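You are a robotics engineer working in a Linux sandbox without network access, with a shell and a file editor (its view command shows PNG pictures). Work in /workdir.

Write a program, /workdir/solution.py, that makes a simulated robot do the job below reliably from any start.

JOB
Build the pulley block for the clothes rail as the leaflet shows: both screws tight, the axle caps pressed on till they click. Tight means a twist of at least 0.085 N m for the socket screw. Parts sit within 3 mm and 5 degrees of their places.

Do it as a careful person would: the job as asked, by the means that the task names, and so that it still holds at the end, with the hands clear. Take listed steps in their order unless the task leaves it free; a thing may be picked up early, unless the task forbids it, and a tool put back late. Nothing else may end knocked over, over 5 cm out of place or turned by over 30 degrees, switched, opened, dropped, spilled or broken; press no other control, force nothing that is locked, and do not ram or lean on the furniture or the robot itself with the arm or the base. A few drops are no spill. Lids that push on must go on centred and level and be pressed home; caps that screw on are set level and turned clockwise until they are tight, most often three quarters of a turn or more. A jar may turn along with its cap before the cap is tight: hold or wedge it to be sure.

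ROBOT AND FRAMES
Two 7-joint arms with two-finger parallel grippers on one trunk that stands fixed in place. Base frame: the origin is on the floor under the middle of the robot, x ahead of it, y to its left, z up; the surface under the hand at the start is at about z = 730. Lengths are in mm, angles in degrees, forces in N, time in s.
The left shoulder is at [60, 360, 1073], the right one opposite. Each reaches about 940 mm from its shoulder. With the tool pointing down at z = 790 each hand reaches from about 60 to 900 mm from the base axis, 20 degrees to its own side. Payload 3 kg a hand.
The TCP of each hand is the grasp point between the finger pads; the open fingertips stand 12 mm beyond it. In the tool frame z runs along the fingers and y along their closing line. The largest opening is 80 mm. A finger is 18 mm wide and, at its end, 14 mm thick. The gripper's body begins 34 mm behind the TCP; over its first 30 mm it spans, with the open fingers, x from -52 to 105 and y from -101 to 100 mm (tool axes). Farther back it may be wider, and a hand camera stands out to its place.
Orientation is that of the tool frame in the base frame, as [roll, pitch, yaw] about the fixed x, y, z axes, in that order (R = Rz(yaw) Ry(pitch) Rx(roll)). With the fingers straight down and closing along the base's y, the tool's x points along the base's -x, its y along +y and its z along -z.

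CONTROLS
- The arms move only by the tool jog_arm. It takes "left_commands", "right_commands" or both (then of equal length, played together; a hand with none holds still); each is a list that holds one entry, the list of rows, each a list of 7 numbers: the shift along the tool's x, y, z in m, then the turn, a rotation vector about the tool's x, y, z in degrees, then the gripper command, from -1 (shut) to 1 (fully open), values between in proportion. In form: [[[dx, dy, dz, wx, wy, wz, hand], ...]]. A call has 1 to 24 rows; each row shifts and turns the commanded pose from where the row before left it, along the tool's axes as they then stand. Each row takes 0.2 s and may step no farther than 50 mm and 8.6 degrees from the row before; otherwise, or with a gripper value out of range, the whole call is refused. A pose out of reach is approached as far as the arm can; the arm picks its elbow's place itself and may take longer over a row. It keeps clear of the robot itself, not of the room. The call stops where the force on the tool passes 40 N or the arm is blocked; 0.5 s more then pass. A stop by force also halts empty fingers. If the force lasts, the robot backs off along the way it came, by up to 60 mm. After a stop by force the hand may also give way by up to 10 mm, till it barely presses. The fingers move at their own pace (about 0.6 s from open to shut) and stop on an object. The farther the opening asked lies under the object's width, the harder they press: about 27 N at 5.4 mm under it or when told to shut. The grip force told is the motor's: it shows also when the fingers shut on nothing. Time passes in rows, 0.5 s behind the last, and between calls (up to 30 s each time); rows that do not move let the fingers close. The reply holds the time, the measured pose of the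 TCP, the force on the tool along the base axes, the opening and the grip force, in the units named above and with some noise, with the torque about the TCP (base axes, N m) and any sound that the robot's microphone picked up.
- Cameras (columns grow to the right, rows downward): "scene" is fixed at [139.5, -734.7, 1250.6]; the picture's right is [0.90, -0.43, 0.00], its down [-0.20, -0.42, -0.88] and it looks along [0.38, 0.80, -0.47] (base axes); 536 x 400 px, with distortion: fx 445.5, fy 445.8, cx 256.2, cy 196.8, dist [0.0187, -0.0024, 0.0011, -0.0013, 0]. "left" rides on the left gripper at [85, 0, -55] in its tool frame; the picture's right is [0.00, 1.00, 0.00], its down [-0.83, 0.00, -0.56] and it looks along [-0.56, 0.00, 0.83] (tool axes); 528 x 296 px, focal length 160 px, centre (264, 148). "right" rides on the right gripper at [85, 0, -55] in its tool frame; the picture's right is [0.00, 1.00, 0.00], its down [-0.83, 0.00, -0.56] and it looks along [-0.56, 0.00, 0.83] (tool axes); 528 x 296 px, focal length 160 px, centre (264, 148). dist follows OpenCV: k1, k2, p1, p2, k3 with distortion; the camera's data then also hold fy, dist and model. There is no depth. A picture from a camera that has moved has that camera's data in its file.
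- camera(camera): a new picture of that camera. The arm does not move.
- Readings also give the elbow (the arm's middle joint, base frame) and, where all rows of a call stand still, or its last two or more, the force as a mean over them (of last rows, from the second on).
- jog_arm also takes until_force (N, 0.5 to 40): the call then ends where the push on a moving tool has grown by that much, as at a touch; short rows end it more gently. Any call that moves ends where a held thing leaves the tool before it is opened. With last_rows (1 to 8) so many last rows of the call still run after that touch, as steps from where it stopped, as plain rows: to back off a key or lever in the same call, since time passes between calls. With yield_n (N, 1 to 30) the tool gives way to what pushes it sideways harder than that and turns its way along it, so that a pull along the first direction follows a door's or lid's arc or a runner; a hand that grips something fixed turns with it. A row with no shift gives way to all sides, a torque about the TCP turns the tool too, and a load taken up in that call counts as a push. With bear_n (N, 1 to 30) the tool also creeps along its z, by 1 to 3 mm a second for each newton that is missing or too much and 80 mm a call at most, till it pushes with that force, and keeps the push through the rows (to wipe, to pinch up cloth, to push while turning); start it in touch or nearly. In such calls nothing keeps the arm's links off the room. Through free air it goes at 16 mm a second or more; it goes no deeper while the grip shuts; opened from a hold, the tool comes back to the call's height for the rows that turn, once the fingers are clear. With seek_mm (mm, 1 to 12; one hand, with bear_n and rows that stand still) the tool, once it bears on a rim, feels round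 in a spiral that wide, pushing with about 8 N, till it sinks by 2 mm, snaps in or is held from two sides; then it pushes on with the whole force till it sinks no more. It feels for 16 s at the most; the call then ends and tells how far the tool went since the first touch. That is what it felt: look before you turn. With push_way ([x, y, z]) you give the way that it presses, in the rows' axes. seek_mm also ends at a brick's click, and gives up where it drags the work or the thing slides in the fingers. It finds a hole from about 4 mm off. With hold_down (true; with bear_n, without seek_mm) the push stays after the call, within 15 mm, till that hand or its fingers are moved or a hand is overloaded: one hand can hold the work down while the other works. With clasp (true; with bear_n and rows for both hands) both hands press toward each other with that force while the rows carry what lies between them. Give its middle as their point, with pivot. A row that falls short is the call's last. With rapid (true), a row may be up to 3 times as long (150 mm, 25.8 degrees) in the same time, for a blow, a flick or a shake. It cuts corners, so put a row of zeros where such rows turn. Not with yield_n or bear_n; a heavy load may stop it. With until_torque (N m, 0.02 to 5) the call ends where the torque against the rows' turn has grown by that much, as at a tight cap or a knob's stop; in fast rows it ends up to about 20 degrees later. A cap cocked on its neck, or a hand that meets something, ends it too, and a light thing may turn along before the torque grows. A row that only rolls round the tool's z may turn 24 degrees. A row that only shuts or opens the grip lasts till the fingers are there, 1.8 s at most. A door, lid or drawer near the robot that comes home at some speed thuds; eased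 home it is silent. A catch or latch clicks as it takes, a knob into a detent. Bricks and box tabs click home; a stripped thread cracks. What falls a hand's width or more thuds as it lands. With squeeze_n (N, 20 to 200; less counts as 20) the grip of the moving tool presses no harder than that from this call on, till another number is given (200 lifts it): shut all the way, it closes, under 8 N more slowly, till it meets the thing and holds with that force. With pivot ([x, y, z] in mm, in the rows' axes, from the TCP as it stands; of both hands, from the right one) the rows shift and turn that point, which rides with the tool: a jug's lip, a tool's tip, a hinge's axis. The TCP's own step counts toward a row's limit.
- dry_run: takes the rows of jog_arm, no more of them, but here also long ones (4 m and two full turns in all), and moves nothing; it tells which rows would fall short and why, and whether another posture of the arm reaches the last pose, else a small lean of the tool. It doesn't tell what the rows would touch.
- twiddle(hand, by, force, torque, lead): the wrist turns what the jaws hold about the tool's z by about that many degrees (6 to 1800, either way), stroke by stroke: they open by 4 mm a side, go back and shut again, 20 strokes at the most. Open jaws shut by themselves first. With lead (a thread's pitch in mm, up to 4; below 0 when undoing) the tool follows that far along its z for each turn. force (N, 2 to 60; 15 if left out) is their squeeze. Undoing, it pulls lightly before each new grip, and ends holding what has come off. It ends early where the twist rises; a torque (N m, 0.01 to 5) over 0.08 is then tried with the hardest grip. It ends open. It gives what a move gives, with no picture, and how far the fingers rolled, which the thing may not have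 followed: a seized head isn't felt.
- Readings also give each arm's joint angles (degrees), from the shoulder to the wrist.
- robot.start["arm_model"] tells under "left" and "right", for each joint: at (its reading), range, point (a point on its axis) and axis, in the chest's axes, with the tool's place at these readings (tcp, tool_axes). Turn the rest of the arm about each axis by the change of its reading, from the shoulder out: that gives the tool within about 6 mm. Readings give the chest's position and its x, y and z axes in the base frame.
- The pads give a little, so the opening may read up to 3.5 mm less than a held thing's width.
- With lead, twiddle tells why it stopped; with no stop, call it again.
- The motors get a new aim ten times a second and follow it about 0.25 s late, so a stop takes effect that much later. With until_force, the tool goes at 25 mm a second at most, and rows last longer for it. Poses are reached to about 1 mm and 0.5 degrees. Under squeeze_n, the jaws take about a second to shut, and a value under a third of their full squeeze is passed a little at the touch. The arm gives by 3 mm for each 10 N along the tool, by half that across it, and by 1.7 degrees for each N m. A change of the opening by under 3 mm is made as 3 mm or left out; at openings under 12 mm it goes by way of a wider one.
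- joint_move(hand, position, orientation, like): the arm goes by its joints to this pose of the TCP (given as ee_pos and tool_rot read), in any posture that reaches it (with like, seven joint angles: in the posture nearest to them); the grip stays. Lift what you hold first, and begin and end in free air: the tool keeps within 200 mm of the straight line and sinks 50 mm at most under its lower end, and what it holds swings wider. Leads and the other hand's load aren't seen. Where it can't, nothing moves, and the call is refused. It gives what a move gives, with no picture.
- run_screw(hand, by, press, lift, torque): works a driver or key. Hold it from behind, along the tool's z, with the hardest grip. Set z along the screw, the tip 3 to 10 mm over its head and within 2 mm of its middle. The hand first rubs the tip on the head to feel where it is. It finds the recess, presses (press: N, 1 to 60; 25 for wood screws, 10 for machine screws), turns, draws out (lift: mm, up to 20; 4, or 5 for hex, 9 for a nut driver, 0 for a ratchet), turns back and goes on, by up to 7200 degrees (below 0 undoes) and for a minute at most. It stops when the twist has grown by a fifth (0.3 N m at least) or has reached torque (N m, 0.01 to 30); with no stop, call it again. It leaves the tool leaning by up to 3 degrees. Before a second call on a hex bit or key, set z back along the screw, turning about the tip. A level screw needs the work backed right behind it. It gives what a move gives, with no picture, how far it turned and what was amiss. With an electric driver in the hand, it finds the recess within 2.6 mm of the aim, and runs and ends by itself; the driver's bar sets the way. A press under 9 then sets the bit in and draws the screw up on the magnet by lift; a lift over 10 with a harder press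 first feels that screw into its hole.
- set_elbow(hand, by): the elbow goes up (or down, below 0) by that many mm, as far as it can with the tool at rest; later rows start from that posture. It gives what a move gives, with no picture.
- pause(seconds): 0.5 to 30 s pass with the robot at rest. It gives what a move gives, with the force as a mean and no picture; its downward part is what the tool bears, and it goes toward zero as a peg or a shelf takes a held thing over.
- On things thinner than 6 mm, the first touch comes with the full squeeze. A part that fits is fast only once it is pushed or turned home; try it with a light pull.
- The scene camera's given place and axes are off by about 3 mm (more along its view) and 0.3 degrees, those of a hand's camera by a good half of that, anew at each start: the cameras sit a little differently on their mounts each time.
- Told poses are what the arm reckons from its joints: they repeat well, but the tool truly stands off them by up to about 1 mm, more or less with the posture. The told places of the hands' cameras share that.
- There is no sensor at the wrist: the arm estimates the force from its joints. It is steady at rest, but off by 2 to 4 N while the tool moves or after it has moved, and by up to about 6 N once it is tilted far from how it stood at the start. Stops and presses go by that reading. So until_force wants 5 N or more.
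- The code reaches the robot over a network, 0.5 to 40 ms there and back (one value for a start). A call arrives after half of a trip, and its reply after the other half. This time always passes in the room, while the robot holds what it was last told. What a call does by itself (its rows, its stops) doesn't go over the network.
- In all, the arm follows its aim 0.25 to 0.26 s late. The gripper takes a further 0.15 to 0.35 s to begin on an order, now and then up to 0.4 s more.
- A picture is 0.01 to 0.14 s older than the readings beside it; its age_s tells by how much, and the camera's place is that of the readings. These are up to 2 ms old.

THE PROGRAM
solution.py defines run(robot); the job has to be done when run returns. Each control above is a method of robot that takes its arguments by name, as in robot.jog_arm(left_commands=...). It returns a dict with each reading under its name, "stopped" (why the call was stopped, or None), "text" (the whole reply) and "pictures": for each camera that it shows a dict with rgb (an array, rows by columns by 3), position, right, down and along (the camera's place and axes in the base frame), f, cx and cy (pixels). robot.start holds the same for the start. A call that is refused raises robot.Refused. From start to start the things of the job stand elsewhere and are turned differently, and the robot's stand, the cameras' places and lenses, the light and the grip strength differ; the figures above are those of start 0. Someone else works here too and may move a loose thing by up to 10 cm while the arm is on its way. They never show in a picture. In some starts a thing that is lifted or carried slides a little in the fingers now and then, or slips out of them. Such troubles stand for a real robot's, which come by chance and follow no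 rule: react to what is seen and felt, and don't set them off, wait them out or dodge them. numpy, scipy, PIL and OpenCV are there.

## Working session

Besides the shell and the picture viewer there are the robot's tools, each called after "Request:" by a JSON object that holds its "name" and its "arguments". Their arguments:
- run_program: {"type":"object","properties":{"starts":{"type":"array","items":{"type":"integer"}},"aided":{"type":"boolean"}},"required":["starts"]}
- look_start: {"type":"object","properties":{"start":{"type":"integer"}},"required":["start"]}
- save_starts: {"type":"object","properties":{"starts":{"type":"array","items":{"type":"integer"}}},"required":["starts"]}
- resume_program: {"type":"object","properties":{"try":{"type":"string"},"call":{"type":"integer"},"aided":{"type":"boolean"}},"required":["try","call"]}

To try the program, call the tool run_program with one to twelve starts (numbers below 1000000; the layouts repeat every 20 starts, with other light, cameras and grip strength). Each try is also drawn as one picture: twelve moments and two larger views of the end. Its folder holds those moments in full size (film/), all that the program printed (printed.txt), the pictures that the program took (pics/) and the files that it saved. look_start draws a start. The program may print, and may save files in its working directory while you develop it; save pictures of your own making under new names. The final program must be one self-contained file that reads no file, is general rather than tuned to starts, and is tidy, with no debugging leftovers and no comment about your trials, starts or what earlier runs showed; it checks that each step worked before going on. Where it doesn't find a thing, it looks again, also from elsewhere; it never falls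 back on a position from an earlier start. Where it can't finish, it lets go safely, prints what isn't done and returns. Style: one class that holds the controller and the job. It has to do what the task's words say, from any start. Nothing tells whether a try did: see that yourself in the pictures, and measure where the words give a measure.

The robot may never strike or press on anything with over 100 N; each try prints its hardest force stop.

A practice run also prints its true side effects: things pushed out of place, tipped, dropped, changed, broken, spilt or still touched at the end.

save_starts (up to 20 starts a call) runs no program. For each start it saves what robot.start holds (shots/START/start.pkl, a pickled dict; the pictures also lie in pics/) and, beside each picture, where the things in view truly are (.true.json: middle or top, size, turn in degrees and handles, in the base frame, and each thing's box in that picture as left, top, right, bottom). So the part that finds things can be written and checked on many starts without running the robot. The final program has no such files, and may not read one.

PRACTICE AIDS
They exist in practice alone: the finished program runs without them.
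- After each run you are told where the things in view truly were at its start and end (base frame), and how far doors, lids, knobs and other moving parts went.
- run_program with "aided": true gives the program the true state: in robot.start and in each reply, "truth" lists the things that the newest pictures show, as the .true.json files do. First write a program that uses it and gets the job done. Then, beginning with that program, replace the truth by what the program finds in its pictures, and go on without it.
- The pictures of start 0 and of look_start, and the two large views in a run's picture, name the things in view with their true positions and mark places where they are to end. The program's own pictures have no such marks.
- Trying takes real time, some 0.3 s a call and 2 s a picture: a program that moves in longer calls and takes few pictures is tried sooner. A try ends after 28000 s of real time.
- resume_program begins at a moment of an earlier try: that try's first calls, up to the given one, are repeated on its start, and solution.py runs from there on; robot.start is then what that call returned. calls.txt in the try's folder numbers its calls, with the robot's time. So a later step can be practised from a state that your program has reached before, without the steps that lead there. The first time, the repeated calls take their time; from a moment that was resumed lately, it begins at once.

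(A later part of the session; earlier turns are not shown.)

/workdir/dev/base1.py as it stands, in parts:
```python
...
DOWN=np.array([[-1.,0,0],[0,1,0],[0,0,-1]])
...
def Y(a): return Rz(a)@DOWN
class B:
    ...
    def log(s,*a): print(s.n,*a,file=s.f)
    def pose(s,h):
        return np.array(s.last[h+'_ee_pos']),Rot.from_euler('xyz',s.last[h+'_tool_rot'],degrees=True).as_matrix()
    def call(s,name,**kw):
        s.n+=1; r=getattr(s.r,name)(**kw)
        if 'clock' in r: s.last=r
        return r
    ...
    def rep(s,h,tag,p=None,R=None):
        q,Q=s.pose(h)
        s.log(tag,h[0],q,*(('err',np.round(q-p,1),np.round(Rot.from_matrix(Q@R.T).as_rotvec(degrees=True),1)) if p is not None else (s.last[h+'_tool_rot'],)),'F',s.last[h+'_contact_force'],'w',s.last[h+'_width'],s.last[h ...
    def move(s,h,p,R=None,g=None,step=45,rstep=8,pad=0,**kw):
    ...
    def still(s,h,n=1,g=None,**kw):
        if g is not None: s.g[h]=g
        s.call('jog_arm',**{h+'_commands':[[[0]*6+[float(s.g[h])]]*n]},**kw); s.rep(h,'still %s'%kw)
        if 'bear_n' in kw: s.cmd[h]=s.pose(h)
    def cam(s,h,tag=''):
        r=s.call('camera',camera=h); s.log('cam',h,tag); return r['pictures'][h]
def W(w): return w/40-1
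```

```bash
cd /workdir; grep -v cam runs/009*/log.txt | sed 's/; the commanded pose.*//; s/the force on the tool changed by as much as was asked/FORCE/; s/.name.: .socket screw.,//g; s/.size.: [^]]*],//g; s/\.0\b//g' | cut -c1-300
```

```text
1 move r [474.9 -65.2 848.6] err [-0.1 -0.2 -1.4] [ 0.3 -0.1  0.3] F [0.3, 0.6, 0] w 20.4 0.1 t 181.1 
2 move r [475.6 -65.4 798. ] err [ 0.6 -0.4  0. ] [-0.2  0.1  0.1] F [-0.6, 1, 0.2] w 20.4 0.1 t 182 
2 [42.8, 23.7, -6.6, 134.4, 6.7, 22.4, -139.5]
3 rows r [474.9 -64.4 797.9] [179.5, 0, -9.3] F [0.8, 0.5, 0.2] w 18.4 0.1 t 187.8 
3    M [-0.06, 0.09, -0.06] [([475, -65, 772], 28, 0), ([540, -255, 815], -90, 0)]
4 rows r [475.1 -64.6 798.2] [179.9, -0.1, -9.7] F [0.6, 0.1, 1.1] w 18.6 0.1 t 193.3 
4    M [-0.01, -0.03, -0.02] [([475, -65, 771], 147, 0), ([540, -255, 815], -90, 0)]
5 rows r [474.9 -64.5 798.3] [179.5, 0.2, -9.7] F [-0.3, -0.3, 0.4] w 18.6 0.1 t 199.2 
5    M [0.12, -0.09, 0.01] [([476, -65, 770], -95, 0), ([540, -255, 815], -90, 0)]
6 rows r [475.2 -65.2 798.2] [179.7, 0, -9.6] F [-0.3, -0.1, 1.5] w 18.6 0 t 204.9 
6    M [-0.01, -0.17, 0.07] [([475, -65, 770], 23, 0), ([540, -255, 815], -90, 0)]
7 rows r [475.8 -65.2 799.1] [179.8, 0.2, -9.8] F [-0.6, 0.1, -0.1] w 18.4 0 t 210.7 
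7    M [0.11, -0.12, 0.01] [([475, -65, 769], 144, 0), ([540, -255, 815], -90, 0)]
8 rows r [474.8 -64.9 798.4] [179.7, -0.1, -9.5] F [-0.2, 2.1, 0] w 18.4 0 t 216.4 
8    M [-0.26, 0, -0.05] [([476, -65, 768], -98, 0), ([540, -255, 815], -90, 0)]
9 rows r [475.2 -65.  798.2] [179.6, 0, -9.6] F [1.2, 1.7, -0.6] w 18.4 0 t 222.2 
9    M [-0.14, 0.1, -0.07] [([475, -65, 768], 21, 0), ([540, -255, 815], -90, 0)]
10 rows r [475.  -65.  798.1] [179.9, 0.1, -9.9] F [0.7, -1, -0.3] w 18.4 0.1 t 228.1 
10    M [0.21, 0.06, -0.01] [([476, -65, 767], 141, 0), ([540, -255, 815], -90, 0)]
11 rows r [475.7 -65.1 797.8] [179.9, 0.1, -9.4] F [0.5, 0, -0.8] w 18 0.1 t 233.8 
11    M [0.06, -0.07, -0.05] [([475, -65, 767], 102, 0), ([540, -255, 815], -90, 0)]
13 still {} r [474.9 -64.8 797.9] [179.9, 0.2, -10.2] F [0.6, 0.5, -0.8] w 21.2 0.1 t 235.1 
13    M [0.01, 0.09, -0.06] [([475, -65, 767], 102, 0), ([540, -255, 815], -90, 0)]
14 move r [475.1 -65.  929.9] err [ 0.1  0.  -0.1] [-0.1  0.3 -0.8] F [-0.5, 0.7, -0.3] w 60 0 t 237.8 
15 move r [ 536.8 -255.3  910.5] err [-3.2 -0.3  0.5] [ 0.   0.1 -0.8] F [0, 0.1, 2.3] w 60 0 t 240.8 
16 move r [ 540.7 -255.3  858.5] err [ 0.7 -0.3 -0.5] [-0.1  0.   0.1] F [-1.7, 0.9, 0.2] w 60 0 t 241.9 
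17 still {} r [ 540.8 -255.4  858.6] [-179.9, -0.1, 179.3] F [-1.5, 1, 0.2] w 27.6 26.9 t 243.5 
18 move r [ 539.8 -255.1  929.1] err [-0.2 -0.1 -0.9] [-0.1  0.   0.2] F [0.8, 1.8, -1.4] w 27.6 27.2 t 244.9 
19 move r [475.2 -65.9 928.6] err [ 0.7 -0.4 -1.4] [-0.1 -0.1 -0.1] F [0.3, 1.1, -1.3] w 27.6 26.7 t 249.2 
20 move r [473.7 -65.4 907.4] err [-0.8  0.1 -0.6] [-0.1 -0.   0.2] F [-1.5, 0.4, 1.2] w 27.6 26.8 t 249.9 
22 move r [473.6 -64.9 902.5] err [-0.9  0.6  7.5] [-0.1 -0.   0.2] F [-0.7, 0.4, 2.1] w 27.6 27 t 251.6 stopped in row 6 (right hand): FORCE
22    M [-0.12, -0.21, 0.25] [([475, -65, 767], 102, 0), ([474, -65, 859], 61, 0)]
23 rows r [474.8 -65.3 898.7] [179.9, 0.2, -44.9] F [0.5, 1.2, -1.4] w 27.6 27.2 t 252.7 
23    M [-0.02, -0.17, 0.16] [([474, -65, 767], 102, 0), ([475, -65, 855], 46, 0)]
24 rows r [474.1 -64.8 898.6] [-179.9, -0.3, -59.4] F [-0.9, -0.9, 5.7] w 27.6 26.5 t 253.9 
24    M [0.03, -0.2, 0.25] [([474, -65, 767], 99, 0), ([474, -65, 855], 31, 0)]
25 rows r [474.3 -65.5 898.3] [-179.9, -0.1, -74.4] F [-0.6, -1.8, 7.8] w 27.4 27.7 t 255 
25    M [0, -0.2, 0.39] [([474, -65, 767], 90, 0), ([474, -65, 855], 22, 0)]
26 rows r [473.6 -64.5 897.8] [-179.8, 0, -89.5] F [0.5, 0.5, 4.7] w 25.6 26.8 t 256.1 
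26    M [0.06, -0.03, 0.29] [([474, -65, 767], 90, 0), ([474, -66, 855], 23, 0)]
28 rows r [473.8 -64.5 897.8] [-179.9, -0.2, -94.3] F [0.8, 0.4, 5.9] w 25.6 26.7 t 257.5 
28    M [0.09, 0.04, 0.42] [([474, -65, 767], 86, 0), ([474, -66, 855], 18, 0)]
29 rows r [473.9 -64.5 897.8] [-179.8, -0.1, -98.9] F [0.5, 1.9, 3.8] w 25.6 27.4 t 258.8 
29    M [-0.23, -0.15, 0.38] [([474, -65, 767], 82, 0), ([474, -66, 855], 14, 0)]
31 rows r [473.8 -64.3 897.8] [-179.8, -0.1, -103.9] F [0.9, 0.4, 4.7] w 25.6 27.1 t 260.2 
31    M [0.08, -0.22, 0.53] [([474, -65, 767], 77, 0), ([474, -66, 855], 9, 0)]
32 rows r [474.  -64.2 897.8] [-179.8, -0.1, -108.7] F [1.8, 1, 4] w 25.6 27.2 t 261.5 
32    M [-0.01, 0.08, 0.54] [([474, -65, 767], 73, 0), ([474, -66, 855], 5, 0)]
34 rows r [474.1 -64.3 897.8] [-179.8, 0, -113.8] F [0.3, 2, 3.1] w 25.6 26.9 t 262.9 
34    M [-0.13, -0.18, 0.61] [([474, -66, 767], 68, 0), ([474, -66, 855], 0, 0)]
35 rows r [474.1 -64.5 897.8] [-179.8, 0.1, -118.9] F [0, 3, 4.2] w 25.6 26.7 t 264.2 
35    M [-0.13, -0.29, 0.66] [([474, -66, 767], 63, 0), ([474, -66, 855], -5, 0)]
37 rows r [474.3 -64.6 897.8] [-179.9, 0.1, -123.4] F [0.2, 0.8, 4.8] w 25.6 27.1 t 265.6 
37    M [0.02, -0.12, 0.64] [([474, -66, 767], 59, 0), ([474, -66, 855], -9, 0)]
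38 rows r [474.3 -64.5 897.7] [-179.7, 0.2, -128.5] F [0.7, 1.4, 5.1] w 26 27.4 t 266.9 
38    M [-0.08, -0.2, 0.67] [([474, -66, 767], 56, 0), ([474, -66, 855], -12, 0)]
40 rows r [474.3 -64.8 897.5] [-179.8, 0, -133.7] F [1.3, 1.7, 4.5] w 26.6 26.6 t 268.3 
40    M [-0.13, -0.04, 0.53] [([474, -66, 767], 55, 0), ([474, -66, 855], -13, 0)]
41 rows r [474.5 -65.4 897.3] [-179.9, 0.1, -139.1] F [1.6, 0.7, 3.6] w 27.2 27.2 t 269.6 
41    M [-0.09, 0.06, 0.55] [([474, -66, 767], 55, 0), ([474, -66, 855], -13, 0)]
43 rows r [474.2 -65.5 897.2] [-179.9, 0.2, -144] F [1.2, -1.7, 4.9] w 27.4 26.5 t 271 
43    M [0.13, -0.02, 0.4] [([474, -66, 767], 55, 0), ([474, -65, 855], -13, 0)]
44 rows r [474.3 -65.3 897.2] [-179.9, 0, -149.1] F [1.1, -0.1, 4.7] w 27.6 27.6 t 272.3 
44    M [0.06, -0.08, 0.36] [([474, -66, 767], 55, 0), ([474, -65, 855], -13, 0)]
46 rows r [474.3 -65.3 897.1] [-179.9, 0.2, -154.2] F [-1, -0.6, 4.8] w 27.2 27.1 t 273.7 
46    M [0.03, -0.19, 0.34] [([474, -66, 767], 55, 0), ([474, -65, 855], -13, 0)]
47 rows r [474.3 -65.6 897. ] [179.9, 0, -159.5] F [1.2, -1.4, 3.3] w 26.8 26.6 t 275 
47    M [0, -0.13, 0.24] [([474, -66, 767], 55, 0), ([474, -65, 855], -13, 0)]
49 rows r [474.  -65.8 896.9] [180, 0.1, -164.5] F [0.7, -2.3, 4.3] w 26.4 27.5 t 276.4 
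49    M [0.34, 0.09, 0.15] [([474, -66, 767], 55, 0), ([474, -65, 855], -13, 0)]
50 rows r [473.8 -65.6 896.9] [180, 0.1, -169.4] F [1.3, -0.1, 4] w 25.6 26.9 t 277.7 
50    M [-0.1, 0.19, 0.22] [([474, -66, 767], 55, 0), ([474, -65, 855], -13, 0)]
52 rows r [474.  -65.8 896.8] [180, 0.1, -173.4] F [1.9, -0.4, 3.7] w 25.8 27.1 t 279.1 
52    M [-0.1, 0.12, 0.68] [([474, -65, 767], 55, 0), ([474, -65, 855], -13, 0)]
53 rows r [474.  -65.9 896.6] [-180, 0.1, -178.8] F [1.1, 0.6, 3.2] w 26.6 27.7 t 280.4 
53    M [-0.08, 0.05, 0.54] [([474, -65, 767], 55, 0), ([474, -65, 855], -13, 0)]
55 rows r [474.  -65.9 896.5] [-180, 0.2, 176.2] F [0.2, 0.7, 4.4] w 27.2 27.2 t 281.8 
55    M [-0.27, 0.15, 0.42] [([474, -65, 767], 55, 0), ([474, -65, 855], -13, 0)]
56 rows r [473.9 -65.8 896.4] [180, 0.2, 171] F [0.7, -1, 2.9] w 27.4 26.8 t 283.1 
56    M [0.1, -0.01, 0.43] [([474, -65, 767], 55, 0), ([474, -65, 855], -13, 0)]
58 rows r [473.8 -65.6 896.5] [180, 0.2, 165.9] F [0.4, -0.6, 2.1] w 27.6 26.8 t 284.5 
58    M [0.04, -0.11, 0.45] [([474, -65, 767], 55, 0), ([474, -65, 855], -13, 0)]
59 rows r [473.8 -65.5 896.3] [-180, 0.2, 160.5] F [0.3, 1, 1.7] w 27.2 27 t 285.8 
59    M [-0.16, -0.06, 0.23] [([474, -65, 767], 55, 0), ([474, -65, 855], -13, 0)]
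61 rows r [473.4 -65.4 896.3] [-180, 0.1, 155.4] F [-0.9, 1.7, 0] w 26.8 26.9 t 287.2 
61    M [-0.12, 0, 0.22] [([474, -65, 767], 55, 0), ([474, -66, 855], -13, 0)]
62 rows r [473.9 -65.5 896.3] [180, 0.1, 150.3] F [-1.4, 1.3, 0.4] w 26.4 27.4 t 288.5 
62    M [0, -0.17, 0.2] [([474, -65, 767], 55, 0), ([475, -66, 855], -13, 1)]
65 still {} r [473.9 -65.5 896.3] [180, 0.1, 150.3] F [-1.3, 1.2, 0.4] w 26.2 27.6 t 289.3 
65    M [-0.01, -0.16, 0.21] [([474, -65, 767], 55, 0), ([475, -66, 855], -13, 1)]
```

```bash
cd /workdir
cat dev/base1.py > solution.py; cat >> solution.py <<'EOF'
def run(robot):
    b=B(robot)
    h='right'
    def tr(n=('axle cap',)):
        r=b.last
        T=r['truth']['things'] if isinstance(r['truth'],dict) else r['truth']
        b.log('   M',b.last[h+'_moment'],[(t['centre'],t['yaw'],t['tilt']) for t in T if t['name'] in n])
    def rows(rs,**kw):
        b.call('jog_arm',right_commands=[[[float(v) for v in r] for r in rs]],**kw); b.rep(h,'rows'); b.cmd[h]=b.pose(h)
    for (x,y,ty,yaw) in ((306,-115,25,0),(483,-209,-25,90)):
        b.move(h,[x,y,850],Y(yaw),g=W(36)); b.cmd[h]=b.pose(h)
        b.move(h,[x,y,755.5],step=20)
        b.still(h,g=-1)
        b.move(h,[x,y,825],step=20); b.cam(h)
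        b.move(h,[475,ty,825],Y(0)); b.cmd[h]=b.pose(h)
        b.move(h,[475,ty,809]); b.cam(h)
        b.move(h,[475,ty,795],step=2,until_force=5); tr()
        for f in (10,16,22,28):
            b.still(h,6,bear_n=f); tr()
            if 'click' in b.last['text']: b.log(list(b.last.keys())); break
        b.cam(h)
        b.move(h,b.cmd[h][0]+[0,0,1.5],pad=2); tr()
        b.still(h,g=W(30))
        b.move(h,[475,ty,835]); b.cam(h); tr()
    S=('socket screw','hex screwdriver')
    b.move(h,[475,-65,930],Y(22.5),g=W(50))
    b.move(h,[540,-255,910]); b.cmd[h]=b.pose(h)
    b.move(h,[540,-255,859],step=20)
    b.still(h,g=-1)
    b.move(h,[540,-255,930],step=20); b.cam(h); tr(S)
    b.move(h,[540,-255,906],step=20); b.cam(h)
    b.move(h,[540,-255,855],step=4,until_force=6); tr(S)
    b.still(h,g=W(50))
    b.move(h,[540,-255,930],step=20); tr(S)
EOF
```

```text
(no output)
```

Request:
{"name": "resume_program", "arguments": {"try": "006_start0", "call": 172, "aided": true}}

```text
start 0: the program ran to its end; ended at 237 s after 47 calls; force stops 0; side effects: none; picture: runs/010_start0/film.png
truly, at the start (base frame, mm): upper cheek middle [573.0, 1.0, 758.0], turned -90.0 degrees; axle middle [395.0, 165.0, 769.0], turned -90.0 degrees; flanged bush middle [277.0, 128.0, 751.0], turned 54.0 degrees; large sheave middle [606.0, 285.0, 749.0], turned -171.0 degrees; axle middle [450.0, 165.0, 769.0], turned -90.0 degrees; flanged bush middle [376.0, -12.0, 751.0], turned 100.0 degrees; small sheave middle [585.0, 192.0, 749.0], turned 137.0 degrees; hanging eye middle [471.0, 339.0, 741.0], turned -49.0 degrees; spacer middle [364.0, -314.0, 741.0], turned 142.0 degrees; axle cap middle [306.0, -115.0, 748.0], turned -177.0 degrees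; socket screw middle [445.0, -165.0, 769.0], turned -90.0 degrees; axle cap middle [483.0, -209.0, 748.0], turned 33.0 degrees; socket screw middle [495.0, -165.0, 769.0], turned -90.0 degrees; hex screwdriver middle [540.0, -255.0, 815.0], turned -90.0 degrees; lower cheek middle [475.0, 1.0, 748.0], turned -90.0 degrees; pulley board middle [445.0, 0.0, 760.0], turned -90.0 degrees
truly, at the end (base frame, mm): upper cheek middle [476.0, 3.0, 778.0], turned -90.0 degrees; large sheave middle [476.0, 25.0, 763.0], turned 100.0 degrees; axle middle [476.0, 25.0, 769.0], turned -93.0 degrees; hanging eye middle [472.0, 202.0, 753.0], turned -71.0 degrees; spacer middle [475.0, -65.0, 761.0], turned 133.0 degrees; axle cap middle [476.0, 25.0, 791.0], turned -176.0 degrees; socket screw middle [475.0, -65.0, 772.0], turned -90.0 degrees; axle cap middle [475.0, -25.0, 791.0], turned -56.0 degrees; socket screw middle [475.0, 71.0, 772.0], turned -90.0 degrees; hex screwdriver middle [540.0, -254.0, 815.0], turned -90.0 degrees; lower cheek middle [475.0, 2.0, 748.0], turned -90.0 degrees; pulley board middle [445.0, 0.0, 760.0], turned -90.0 degrees; pulley leaflet middle [768.0, -39.0, 863.0], turned -86.0 degrees
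```

```bash
cd /workdir; grep -v cam runs/010*/log.txt | sed 's/; the commanded pose.*//; s/the force on the tool changed by as much as was asked/FORCE/; s/.name.: .socket screw.,//g; s/.size.: [^]]*],//g; s/\.0\b//g' | cut -c1-600 | grep -v 'move.* 0\.[0-9] t\|move.* 0 t'
```

```text
3 still {} r [ 305.8 -115.3  756. ] [179.9, 0, -180] F [0.4, 1.5, 1.4] w 18 27.3 t 180.6 
4 move r [ 306.6 -115.6  825.2] err [ 0.6 -0.6  0.2] [0.  0.2 0.2] F [0.6, -0.4, 0.3] w 18 27 t 181.9 
6 move r [474.7  25.4 824.2] err [-0.3  0.4 -0.8] [-0.2  0.3  0.1] F [0.5, -0.3, -0.3] w 18 27.1 t 183.4 
7 move r [475.1  25.5 809.5] err [0.1 0.5 0.5] [-0.  -0.  -0.1] F [-0.5, -0.3, -0.1] w 18 27.3 t 184.2 
9 move r [475.3  25.1 799.4] err [0.3 0.1 4.4] [-0.1 -0.   0. ] F [-0.5, 0.1, 1] w 18 27 t 186.3 stopped in row 7 (right hand): FORCE
9    M [0.01, -0.14, 0.05] [([475, 25, 792], -176, 1), ([483, -209, 748], 33, 0)]
10 still {'bear_n': 10} r [475.8  25.7 799.2] [-179.8, -0.2, -179.9] F [-0.6, -0.1, 9.8] w 18 26.6 t 188 
10    M [-0.12, -0.11, -0.03] [([476, 26, 791], -176, 1), ([483, -209, 748], 33, 0)]
11 still {'bear_n': 16} r [475.9  25.8 798. ] [-179.8, -0.1, 180] F [-1.2, -1.3, 14.1] w 18 26.7 t 189.8 heard: snap
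11    M [-0.22, -0.14, 0.03] [([476, 26, 790], -176, 1), ([483, -209, 748], 33, 0)]
12 still {'bear_n': 22} r [476.3  25.8 797.9] [-179.9, 0, 180] F [-0.8, -1.3, 21.1] w 18 27.1 t 191.5 
12    M [-0.25, -0.08, 0.04] [([476, 26, 790], -176, 1), ([483, -209, 748], 33, 0)]
13 still {'bear_n': 28} r [476.7  25.9 797.8] [-179.9, 0, 180] F [-1.8, -3.1, 27.2] w 18 26.6 t 193.2 
13    M [-0.24, -0.03, 0.04] [([477, 26, 790], -176, 2), ([483, -209, 748], 33, 0)]
15 move r [477.1  25.2 797.9] err [ 0.4 -0.7 -1.4] [ 0.3 -0.1  0.3] F [-1.3, -2.6, 24.8] w 18 27.3 t 194.4 
15    M [-0.23, -0.2, -0.02] [([477, 25, 790], -176, 3), ([483, -209, 748], 33, 0)]
16 still {} r [476.6  24.5 798.2] [-179.9, 0, -179.7] F [-0.8, 0.9, -1] w 30 0.1 t 196.7 
18    M [-0.02, -0.05, -0.1] [([476, 24, 791], -176, 2), ([483, -209, 748], 33, 0)]
21 still {} r [ 482.6 -208.3  755.7] [179.8, -0.2, -90] F [-0.7, -0.5, 0.2] w 18.2 27 t 203.2 
22 move r [ 482.6 -208.6  825.2] err [-0.4  0.4  0.2] [-0.1 -0.  -0.2] F [0, 0.6, 0.4] w 18.2 27.2 t 204.6 
24 move r [475.6 -24.1 826.5] err [0.6 0.9 1.5] [ 0.2 -0.2  0. ] F [-2, 0.2, -0.2] w 18.2 27.2 t 207.6 
25 move r [475.6 -25.1 808. ] err [ 0.6 -0.1 -1. ] [-0.2  0.2 -0.4] F [-1.8, 0.5, 0.2] w 18.2 26.6 t 208.5 
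27 move r [475.7 -25.1 799.1] err [ 0.7 -0.1  4.1] [-0.2  0.1 -0.4] F [-0.9, 0.6, 2] w 18.2 27.1 t 210.4 stopped in row 7 (right hand): FORCE
27    M [-0.1, -0.2, -0.01] [([476, 24, 791], -176, 1), ([475, -25, 792], -57, 0)]
28 still {'bear_n': 10} r [476.  -24.9 798.8] [179.8, 0.2, 179.6] F [-2.2, 0.9, 10.1] w 18.2 26.8 t 212.2 
28    M [-0.11, -0.18, -0.05] [([476, 24, 791], -176, 0), ([475, -25, 792], -57, 0)]
29 still {'bear_n': 16} r [476.8 -24.3 797.2] [179.9, 0.3, 179.5] F [-1.7, -1, 16.2] w 18.4 26.7 t 213.9 heard: snap
29    M [-0.24, -0.19, 0.02] [([476, 25, 791], -176, 0), ([476, -24, 790], -57, 1)]
30 still {'bear_n': 22} r [476.9 -24.5 796.2] [-179.9, 0.2, 179.5] F [-3.4, -1.8, 21.7] w 18.4 27.6 t 215.6 
30    M [-0.48, -0.05, 0.02] [([476, 25, 791], -175, 1), ([476, -24, 790], -57, 1)]
31 still {'bear_n': 28} r [477.  -24.3 796.2] [-179.8, 0.1, 179.5] F [-4.8, -2.9, 29] w 18.4 27.5 t 217.3 
31    M [-0.61, 0.05, 0.06] [([476, 25, 791], -176, 1), ([476, -24, 790], -57, 1)]
33 move r [477.2 -24.3 796.2] err [ 0.2  0.  -1.5] [ 0.1 -0.1  0. ] F [-2.6, -1, 26.1] w 18.2 27.7 t 218.5 
33    M [-0.46, -0.06, 0.04] [([476, 25, 791], -176, 1), ([476, -24, 790], -56, 2)]
34 still {} r [476.9 -24.6 796.4] [-179.9, 0.2, 179.5] F [-1.6, 0.5, -1.1] w 30.2 0.1 t 220.6 
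36    M [-0.02, -0.1, 0.01] [([476, 25, 791], -176, 1), ([476, -25, 791], -56, 0)]
40 still {} r [ 540.2 -255.8  858.4] [179.9, 0.2, -157.4] F [-0.8, 0.2, -0.8] w 25.6 26.7 t 228 
41 move r [ 539.6 -255.8  928.9] err [-0.4 -0.8 -1.1] [0. 0. 0.] F [0, 0, -0.2] w 25.6 26.6 t 229.5 
42    M [0.04, -0.17, 0.04] [([475, -65, 772], -90, 0), ([475, 71, 772], -90, 0), ([539, -255, 886], -90, 1)]
43 move r [ 540.2 -255.5  905.8] err [ 0.2 -0.5 -0.2] [ 0.  -0.1 -0.1] F [0.3, 0, 0.6] w 25.6 26.8 t 230.4 
45 move r [ 540.2 -255.2  858.7] err [ 0.2 -0.2  3.7] [-0.   0.  -0.1] F [-0.6, -0.9, 0.2] w 25.6 26.7 t 233.8 stopped in row 13 (right hand): FORCE
45    M [0.16, -0.13, 0.08] [([475, -65, 772], -90, 0), ([475, 71, 772], -90, 0), ([540, -255, 815], -90, 1)]
46 still {} r [ 540.  -256.   858.5] [179.9, 0.2, -157.4] F [-0.1, -0.6, -0.2] w 49.6 0 t 235.7 
47    M [0.03, -0.13, -0.17] [([475, -65, 772], -90, 0), ([475, 71, 772], -90, 0), ([540, -254, 815], -90, 0)]
```

```bash
cd /workdir
cat dev/base1.py > solution.py; cat >> solution.py <<'EOF'
def run(robot):
    b=B(robot); data=[]
    T=robot.start['truth']; T=T['things'] if isinstance(T,dict) else T
    c=[t for t in T if t['name']=='lower cheek'][0]['centre']; cx,cy=c[0],c[1]-1
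    def snap(h,tag):
        r=b.call('camera',camera=h); t=r.get('truth') or b.last.get('truth')
        data.append(dict(tag=tag,hand=h,pic=r['pictures'][h],pos=b.last[h+'_ee_pos'],rot=b.last[h+'_tool_rot'],width=b.last[h+'_width'],truth=t))
    park={'left':[330,450,1000],'right':[330,-450,1000]}
    b.move('right',park['right'],DOWN)
    for h,s in (('left',1),('right',-1)):
        b.move(h,[cx-130,cy+s*170,950],DOWN); snap(h,'survey')
        b.move(h,[cx+70,cy+s*200,950],DOWN); snap(h,'survey')
        b.move(h,[cx+60,cy,900],DOWN)
        for yaw in (s*70,0,-s*90):
            b.move(h,[cx+(49 if yaw else 85),cy,830],Y(yaw)); snap(h,'calib')
        b.move(h,[cx+49,cy,900],DOWN)
        for t in T:
            x,y,z=t['centre']; n=t['name']
            if n in ('pulley board','pulley leaflet','lower cheek','upper cheek') or (y>cy)!=(s>0): continue
            if n in ('axle','socket screw') and x>cx-27: continue
            top=t['foot_top_z'][1]
            if n=='hex screwdriver':
                b.move(h,[x,y,915],Y(22.5)); snap(h,n+' hover'); continue
            near=np.hypot(x-cx-65,y-cy+255)<150
            b.move(h,[x+45,y,900],DOWN); snap(h,n+' high')
            if near and abs(x-cx-65)<60: continue
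            b.move(h,[x,y,900],DOWN,g=0.5)
            b.move(h,[x,y,max(top+45,812 if abs(abs(y-cy)-165)<70 else 0)],DOWN); snap(h,n+' hover')
            b.move(h,[x,y,900],DOWN,g=1)
        b.move(h,park[h],DOWN)
    pickle.dump(dict(data=data,truth=T,start=robot.start['pictures']),open('data.pkl','wb'))
EOF
```

```text
(no output)
```

Request:
{"name": "run_program", "arguments": {"starts": [24,29,32,25], "aided": true}}

```text
start 24: the program ran to its end; ended at 93 s after 89 calls; force stops 0; side effects: none; picture: runs/011_start24/film.png
truly, at the start (base frame, mm): upper cheek middle [673.0, -99.0, 758.0], turned -90.0 degrees; axle middle [495.0, 65.0, 769.0], turned -90.0 degrees; flanged bush middle [424.0, 128.0, 751.0], turned 23.0 degrees; large sheave middle [598.0, 224.0, 737.0], turned -99.0 degrees; axle middle [550.0, 65.0, 769.0], turned -90.0 degrees; flanged bush middle [372.0, -65.0, 751.0], turned 38.0 degrees; small sheave middle [660.0, 33.0, 749.0], turned -130.0 degrees; hanging eye middle [452.0, -93.0, 753.0], turned 34.0 degrees; spacer middle [539.0, 213.0, 740.0], turned 0.0 degrees; axle cap middle [426.0, -318.0, 748.0], turned -143.0 degrees; socket screw middle [545.0, -265.0, 769.0], turned -90.0 degrees; axle cap middle [431.0, -236.0, 748.0], turned 12.0 degrees; socket screw middle [595.0, -265.0, 769.0], turned -90.0 degrees; hex screwdriver middle [640.0, -355.0, 815.0], turned -90.0 degrees; pulley board middle [545.0, -100.0, 760.0], turned -90.0 degrees; lower cheek middle [575.0, -99.0, 748.0], turned -90.0 degrees
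truly, at the end (base frame, mm): upper cheek middle [673.0, -99.0, 758.0], turned -90.0 degrees; axle middle [495.0, 65.0, 769.0], turned -90.0 degrees; flanged bush middle [424.0, 128.0, 751.0], turned 23.0 degrees; large sheave middle [598.0, 224.0, 737.0], turned -99.0 degrees; axle middle [550.0, 65.0, 769.0], turned -90.0 degrees; flanged bush middle [372.0, -65.0, 751.0], turned 38.0 degrees; small sheave middle [660.0, 33.0, 749.0], turned -130.0 degrees; hanging eye middle [452.0, -93.0, 753.0], turned 34.0 degrees; spacer middle [539.0, 213.0, 740.0], turned 0.0 degrees; axle cap middle [426.0, -318.0, 748.0], turned -143.0 degrees; socket screw middle [545.0, -265.0, 769.0], turned -90.0 degrees; axle cap middle [431.0, -236.0, 748.0], turned 12.0 degrees; socket screw middle [595.0, -265.0, 769.0], turned -90.0 degrees; hex screwdriver middle [640.0, -355.0, 815.0], turned -90.0 degrees

start 29: the program ran to its end; ended at 90 s after 89 calls; force stops 0; side effects: none; picture: runs/011_start29/film.png
truly, at the start (base frame, mm): upper cheek middle [673.0, -99.0, 758.0], turned -90.0 degrees; axle middle [495.0, 65.0, 769.0], turned -90.0 degrees; flanged bush middle [405.0, 24.0, 751.0], turned -113.0 degrees; large sheave middle [637.0, 220.0, 737.0], turned -78.0 degrees; axle middle [550.0, 65.0, 769.0], turned -90.0 degrees; flanged bush middle [485.0, 24.0, 751.0], turned -46.0 degrees; small sheave middle [667.0, 145.0, 749.0], turned -3.0 degrees; hanging eye middle [484.0, -275.0, 753.0], turned 38.0 degrees; spacer middle [412.0, -311.0, 753.0], turned 46.0 degrees; axle cap middle [451.0, -426.0, 736.0], turned 18.0 degrees; socket screw middle [545.0, -265.0, 769.0], turned -90.0 degrees; axle cap middle [380.0, -142.0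, 748.0], turned -10.0 degrees; socket screw middle [595.0, -265.0, 769.0], turned -90.0 degrees; hex screwdriver middle [640.0, -355.0, 815.0], turned -90.0 degrees; lower cheek middle [575.0, -99.0, 748.0], turned -90.0 degrees; pulley board middle [545.0, -100.0, 760.0], turned -90.0 degrees
truly, at the end (base frame, mm): upper cheek middle [673.0, -99.0, 758.0], turned -90.0 degrees; axle middle [495.0, 65.0, 769.0], turned -90.0 degrees; flanged bush middle [405.0, 24.0, 751.0], turned -113.0 degrees; large sheave middle [637.0, 220.0, 737.0], turned -78.0 degrees; axle middle [550.0, 65.0, 769.0], turned -90.0 degrees; flanged bush middle [485.0, 24.0, 751.0], turned -46.0 degrees; small sheave middle [667.0, 145.0, 749.0], turned -3.0 degrees; hanging eye middle [484.0, -275.0, 753.0], turned 38.0 degrees; spacer middle [412.0, -311.0, 753.0], turned 46.0 degrees; axle cap middle [451.0, -426.0, 736.0], turned 18.0 degrees; socket screw middle [545.0, -265.0, 769.0], turned -90.0 degrees; axle cap middle [380.0, -142.0, 748.0], turned -10.0 degrees; socket screw middle [595.0, -265.0, 769.0], turned -90.0 degrees; hex screwdriver middle [640.0, -355.0, 815.0], turned -90.0 degrees

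start 32: the program ran to its end; ended at 94 s after 89 calls; force stops 0; side effects: none; picture: runs/011_start32/film.png
truly, at the start (base frame, mm): upper cheek middle [623.0, -49.0, 758.0], turned -90.0 degrees; axle middle [445.0, 115.0, 769.0], turned -90.0 degrees; flanged bush middle [473.0, 252.0, 744.0], turned -38.0 degrees; large sheave middle [618.0, 82.0, 749.0], turned 177.0 degrees; axle middle [500.0, 115.0, 769.0], turned -90.0 degrees; flanged bush middle [368.0, -16.0, 751.0], turned -177.0 degrees; small sheave middle [607.0, 283.0, 737.0], turned -176.0 degrees; hanging eye middle [396.0, -173.0, 753.0], turned 113.0 degrees; spacer middle [322.0, -126.0, 753.0], turned -73.0 degrees; axle cap middle [355.0, -312.0, 748.0], turned 87.0 degrees; socket screw middle [495.0, -215.0, 769.0], turned -90.0 degrees; axle cap middle [370.0, -233.0, 748.0], turned 170.0 degrees; socket screw middle [545.0, -215.0, 769.0], turned -90.0 degrees; hex screwdriver middle [590.0, -305.0, 815.0], turned -90.0 degrees; lower cheek middle [525.0, -49.0, 748.0], turned -90.0 degrees; pulley board middle [495.0, -50.0, 760.0], turned -90.0 degrees
truly, at the end (base frame, mm): upper cheek middle [623.0, -49.0, 758.0], turned -90.0 degrees; axle middle [445.0, 115.0, 769.0], turned -90.0 degrees; flanged bush middle [473.0, 252.0, 744.0], turned -38.0 degrees; large sheave middle [618.0, 82.0, 749.0], turned 177.0 degrees; axle middle [500.0, 115.0, 769.0], turned -90.0 degrees; flanged bush middle [368.0, -16.0, 751.0], turned -177.0 degrees; small sheave middle [607.0, 283.0, 737.0], turned -176.0 degrees; hanging eye middle [369.0, -90.0, 753.0], turned 112.0 degrees; spacer middle [322.0, -126.0, 753.0], turned -73.0 degrees; axle cap middle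 [355.0, -312.0, 748.0], turned 87.0 degrees; socket screw middle [495.0, -215.0, 769.0], turned -90.0 degrees; axle cap middle [370.0, -233.0, 748.0], turned 170.0 degrees; socket screw middle [545.0, -215.0, 769.0], turned -90.0 degrees; hex screwdriver middle [590.0, -305.0, 815.0], turned -90.0 degrees

start 25: the program ran to its end; ended at 95 s after 89 calls; force stops 0; side effects: none; picture: runs/011_start25/film.png
truly, at the start (base frame, mm): upper cheek middle [723.0, 51.0, 758.0], turned -90.0 degrees; axle middle [545.0, 215.0, 769.0], turned -90.0 degrees; flanged bush middle [441.0, 158.0, 751.0], turned -95.0 degrees; large sheave middle [697.0, 346.0, 747.0], turned 101.0 degrees; axle middle [600.0, 215.0, 769.0], turned -90.0 degrees; flanged bush middle [501.0, 369.0, 739.0], turned 2.0 degrees; small sheave middle [738.0, 181.0, 749.0], turned -108.0 degrees; hanging eye middle [607.0, -208.0, 753.0], turned 155.0 degrees; spacer middle [453.0, 286.0, 753.0], turned 47.0 degrees; axle cap middle [489.0, -233.0, 748.0], turned -86.0 degrees; socket screw middle [595.0, -115.0, 769.0], turned -90.0 degrees; axle cap middle [433.0, -18.0, 748.0], turned 48.0 degrees; socket screw middle [645.0, -115.0, 769.0], turned -90.0 degrees; hex screwdriver middle [690.0, -205.0, 815.0], turned -90.0 degrees; lower cheek middle [625.0, 51.0, 748.0], turned -90.0 degrees; pulley board middle [595.0, 50.0, 760.0], turned -90.0 degrees
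truly, at the end (base frame, mm): upper cheek middle [723.0, 51.0, 758.0], turned -90.0 degrees; axle middle [545.0, 215.0, 769.0], turned -90.0 degrees; flanged bush middle [441.0, 158.0, 751.0], turned -95.0 degrees; large sheave middle [697.0, 346.0, 747.0], turned 101.0 degrees; axle middle [600.0, 215.0, 769.0], turned -90.0 degrees; flanged bush middle [501.0, 369.0, 739.0], turned 2.0 degrees; small sheave middle [738.0, 181.0, 749.0], turned -108.0 degrees; hanging eye middle [607.0, -208.0, 753.0], turned 155.0 degrees; spacer middle [453.0, 286.0, 753.0], turned 47.0 degrees; axle cap middle [489.0, -233.0, 748.0], turned -86.0 degrees; socket screw middle [595.0, -115.0, 769.0], turned -90.0 degrees; axle cap middle [433.0, -18.0, 748.0], turned 48.0 degrees; socket screw middle [645.0, -115.0, 769.0], turned -90.0 degrees
```

```bash
cd /workdir; ls runs
```

```text
002_start0
003_start0
004_start0
005_start0
006_start0
007_start0
008_start0
009_start0
010_start0
011_start24
011_start25
011_start29
011_start32
```

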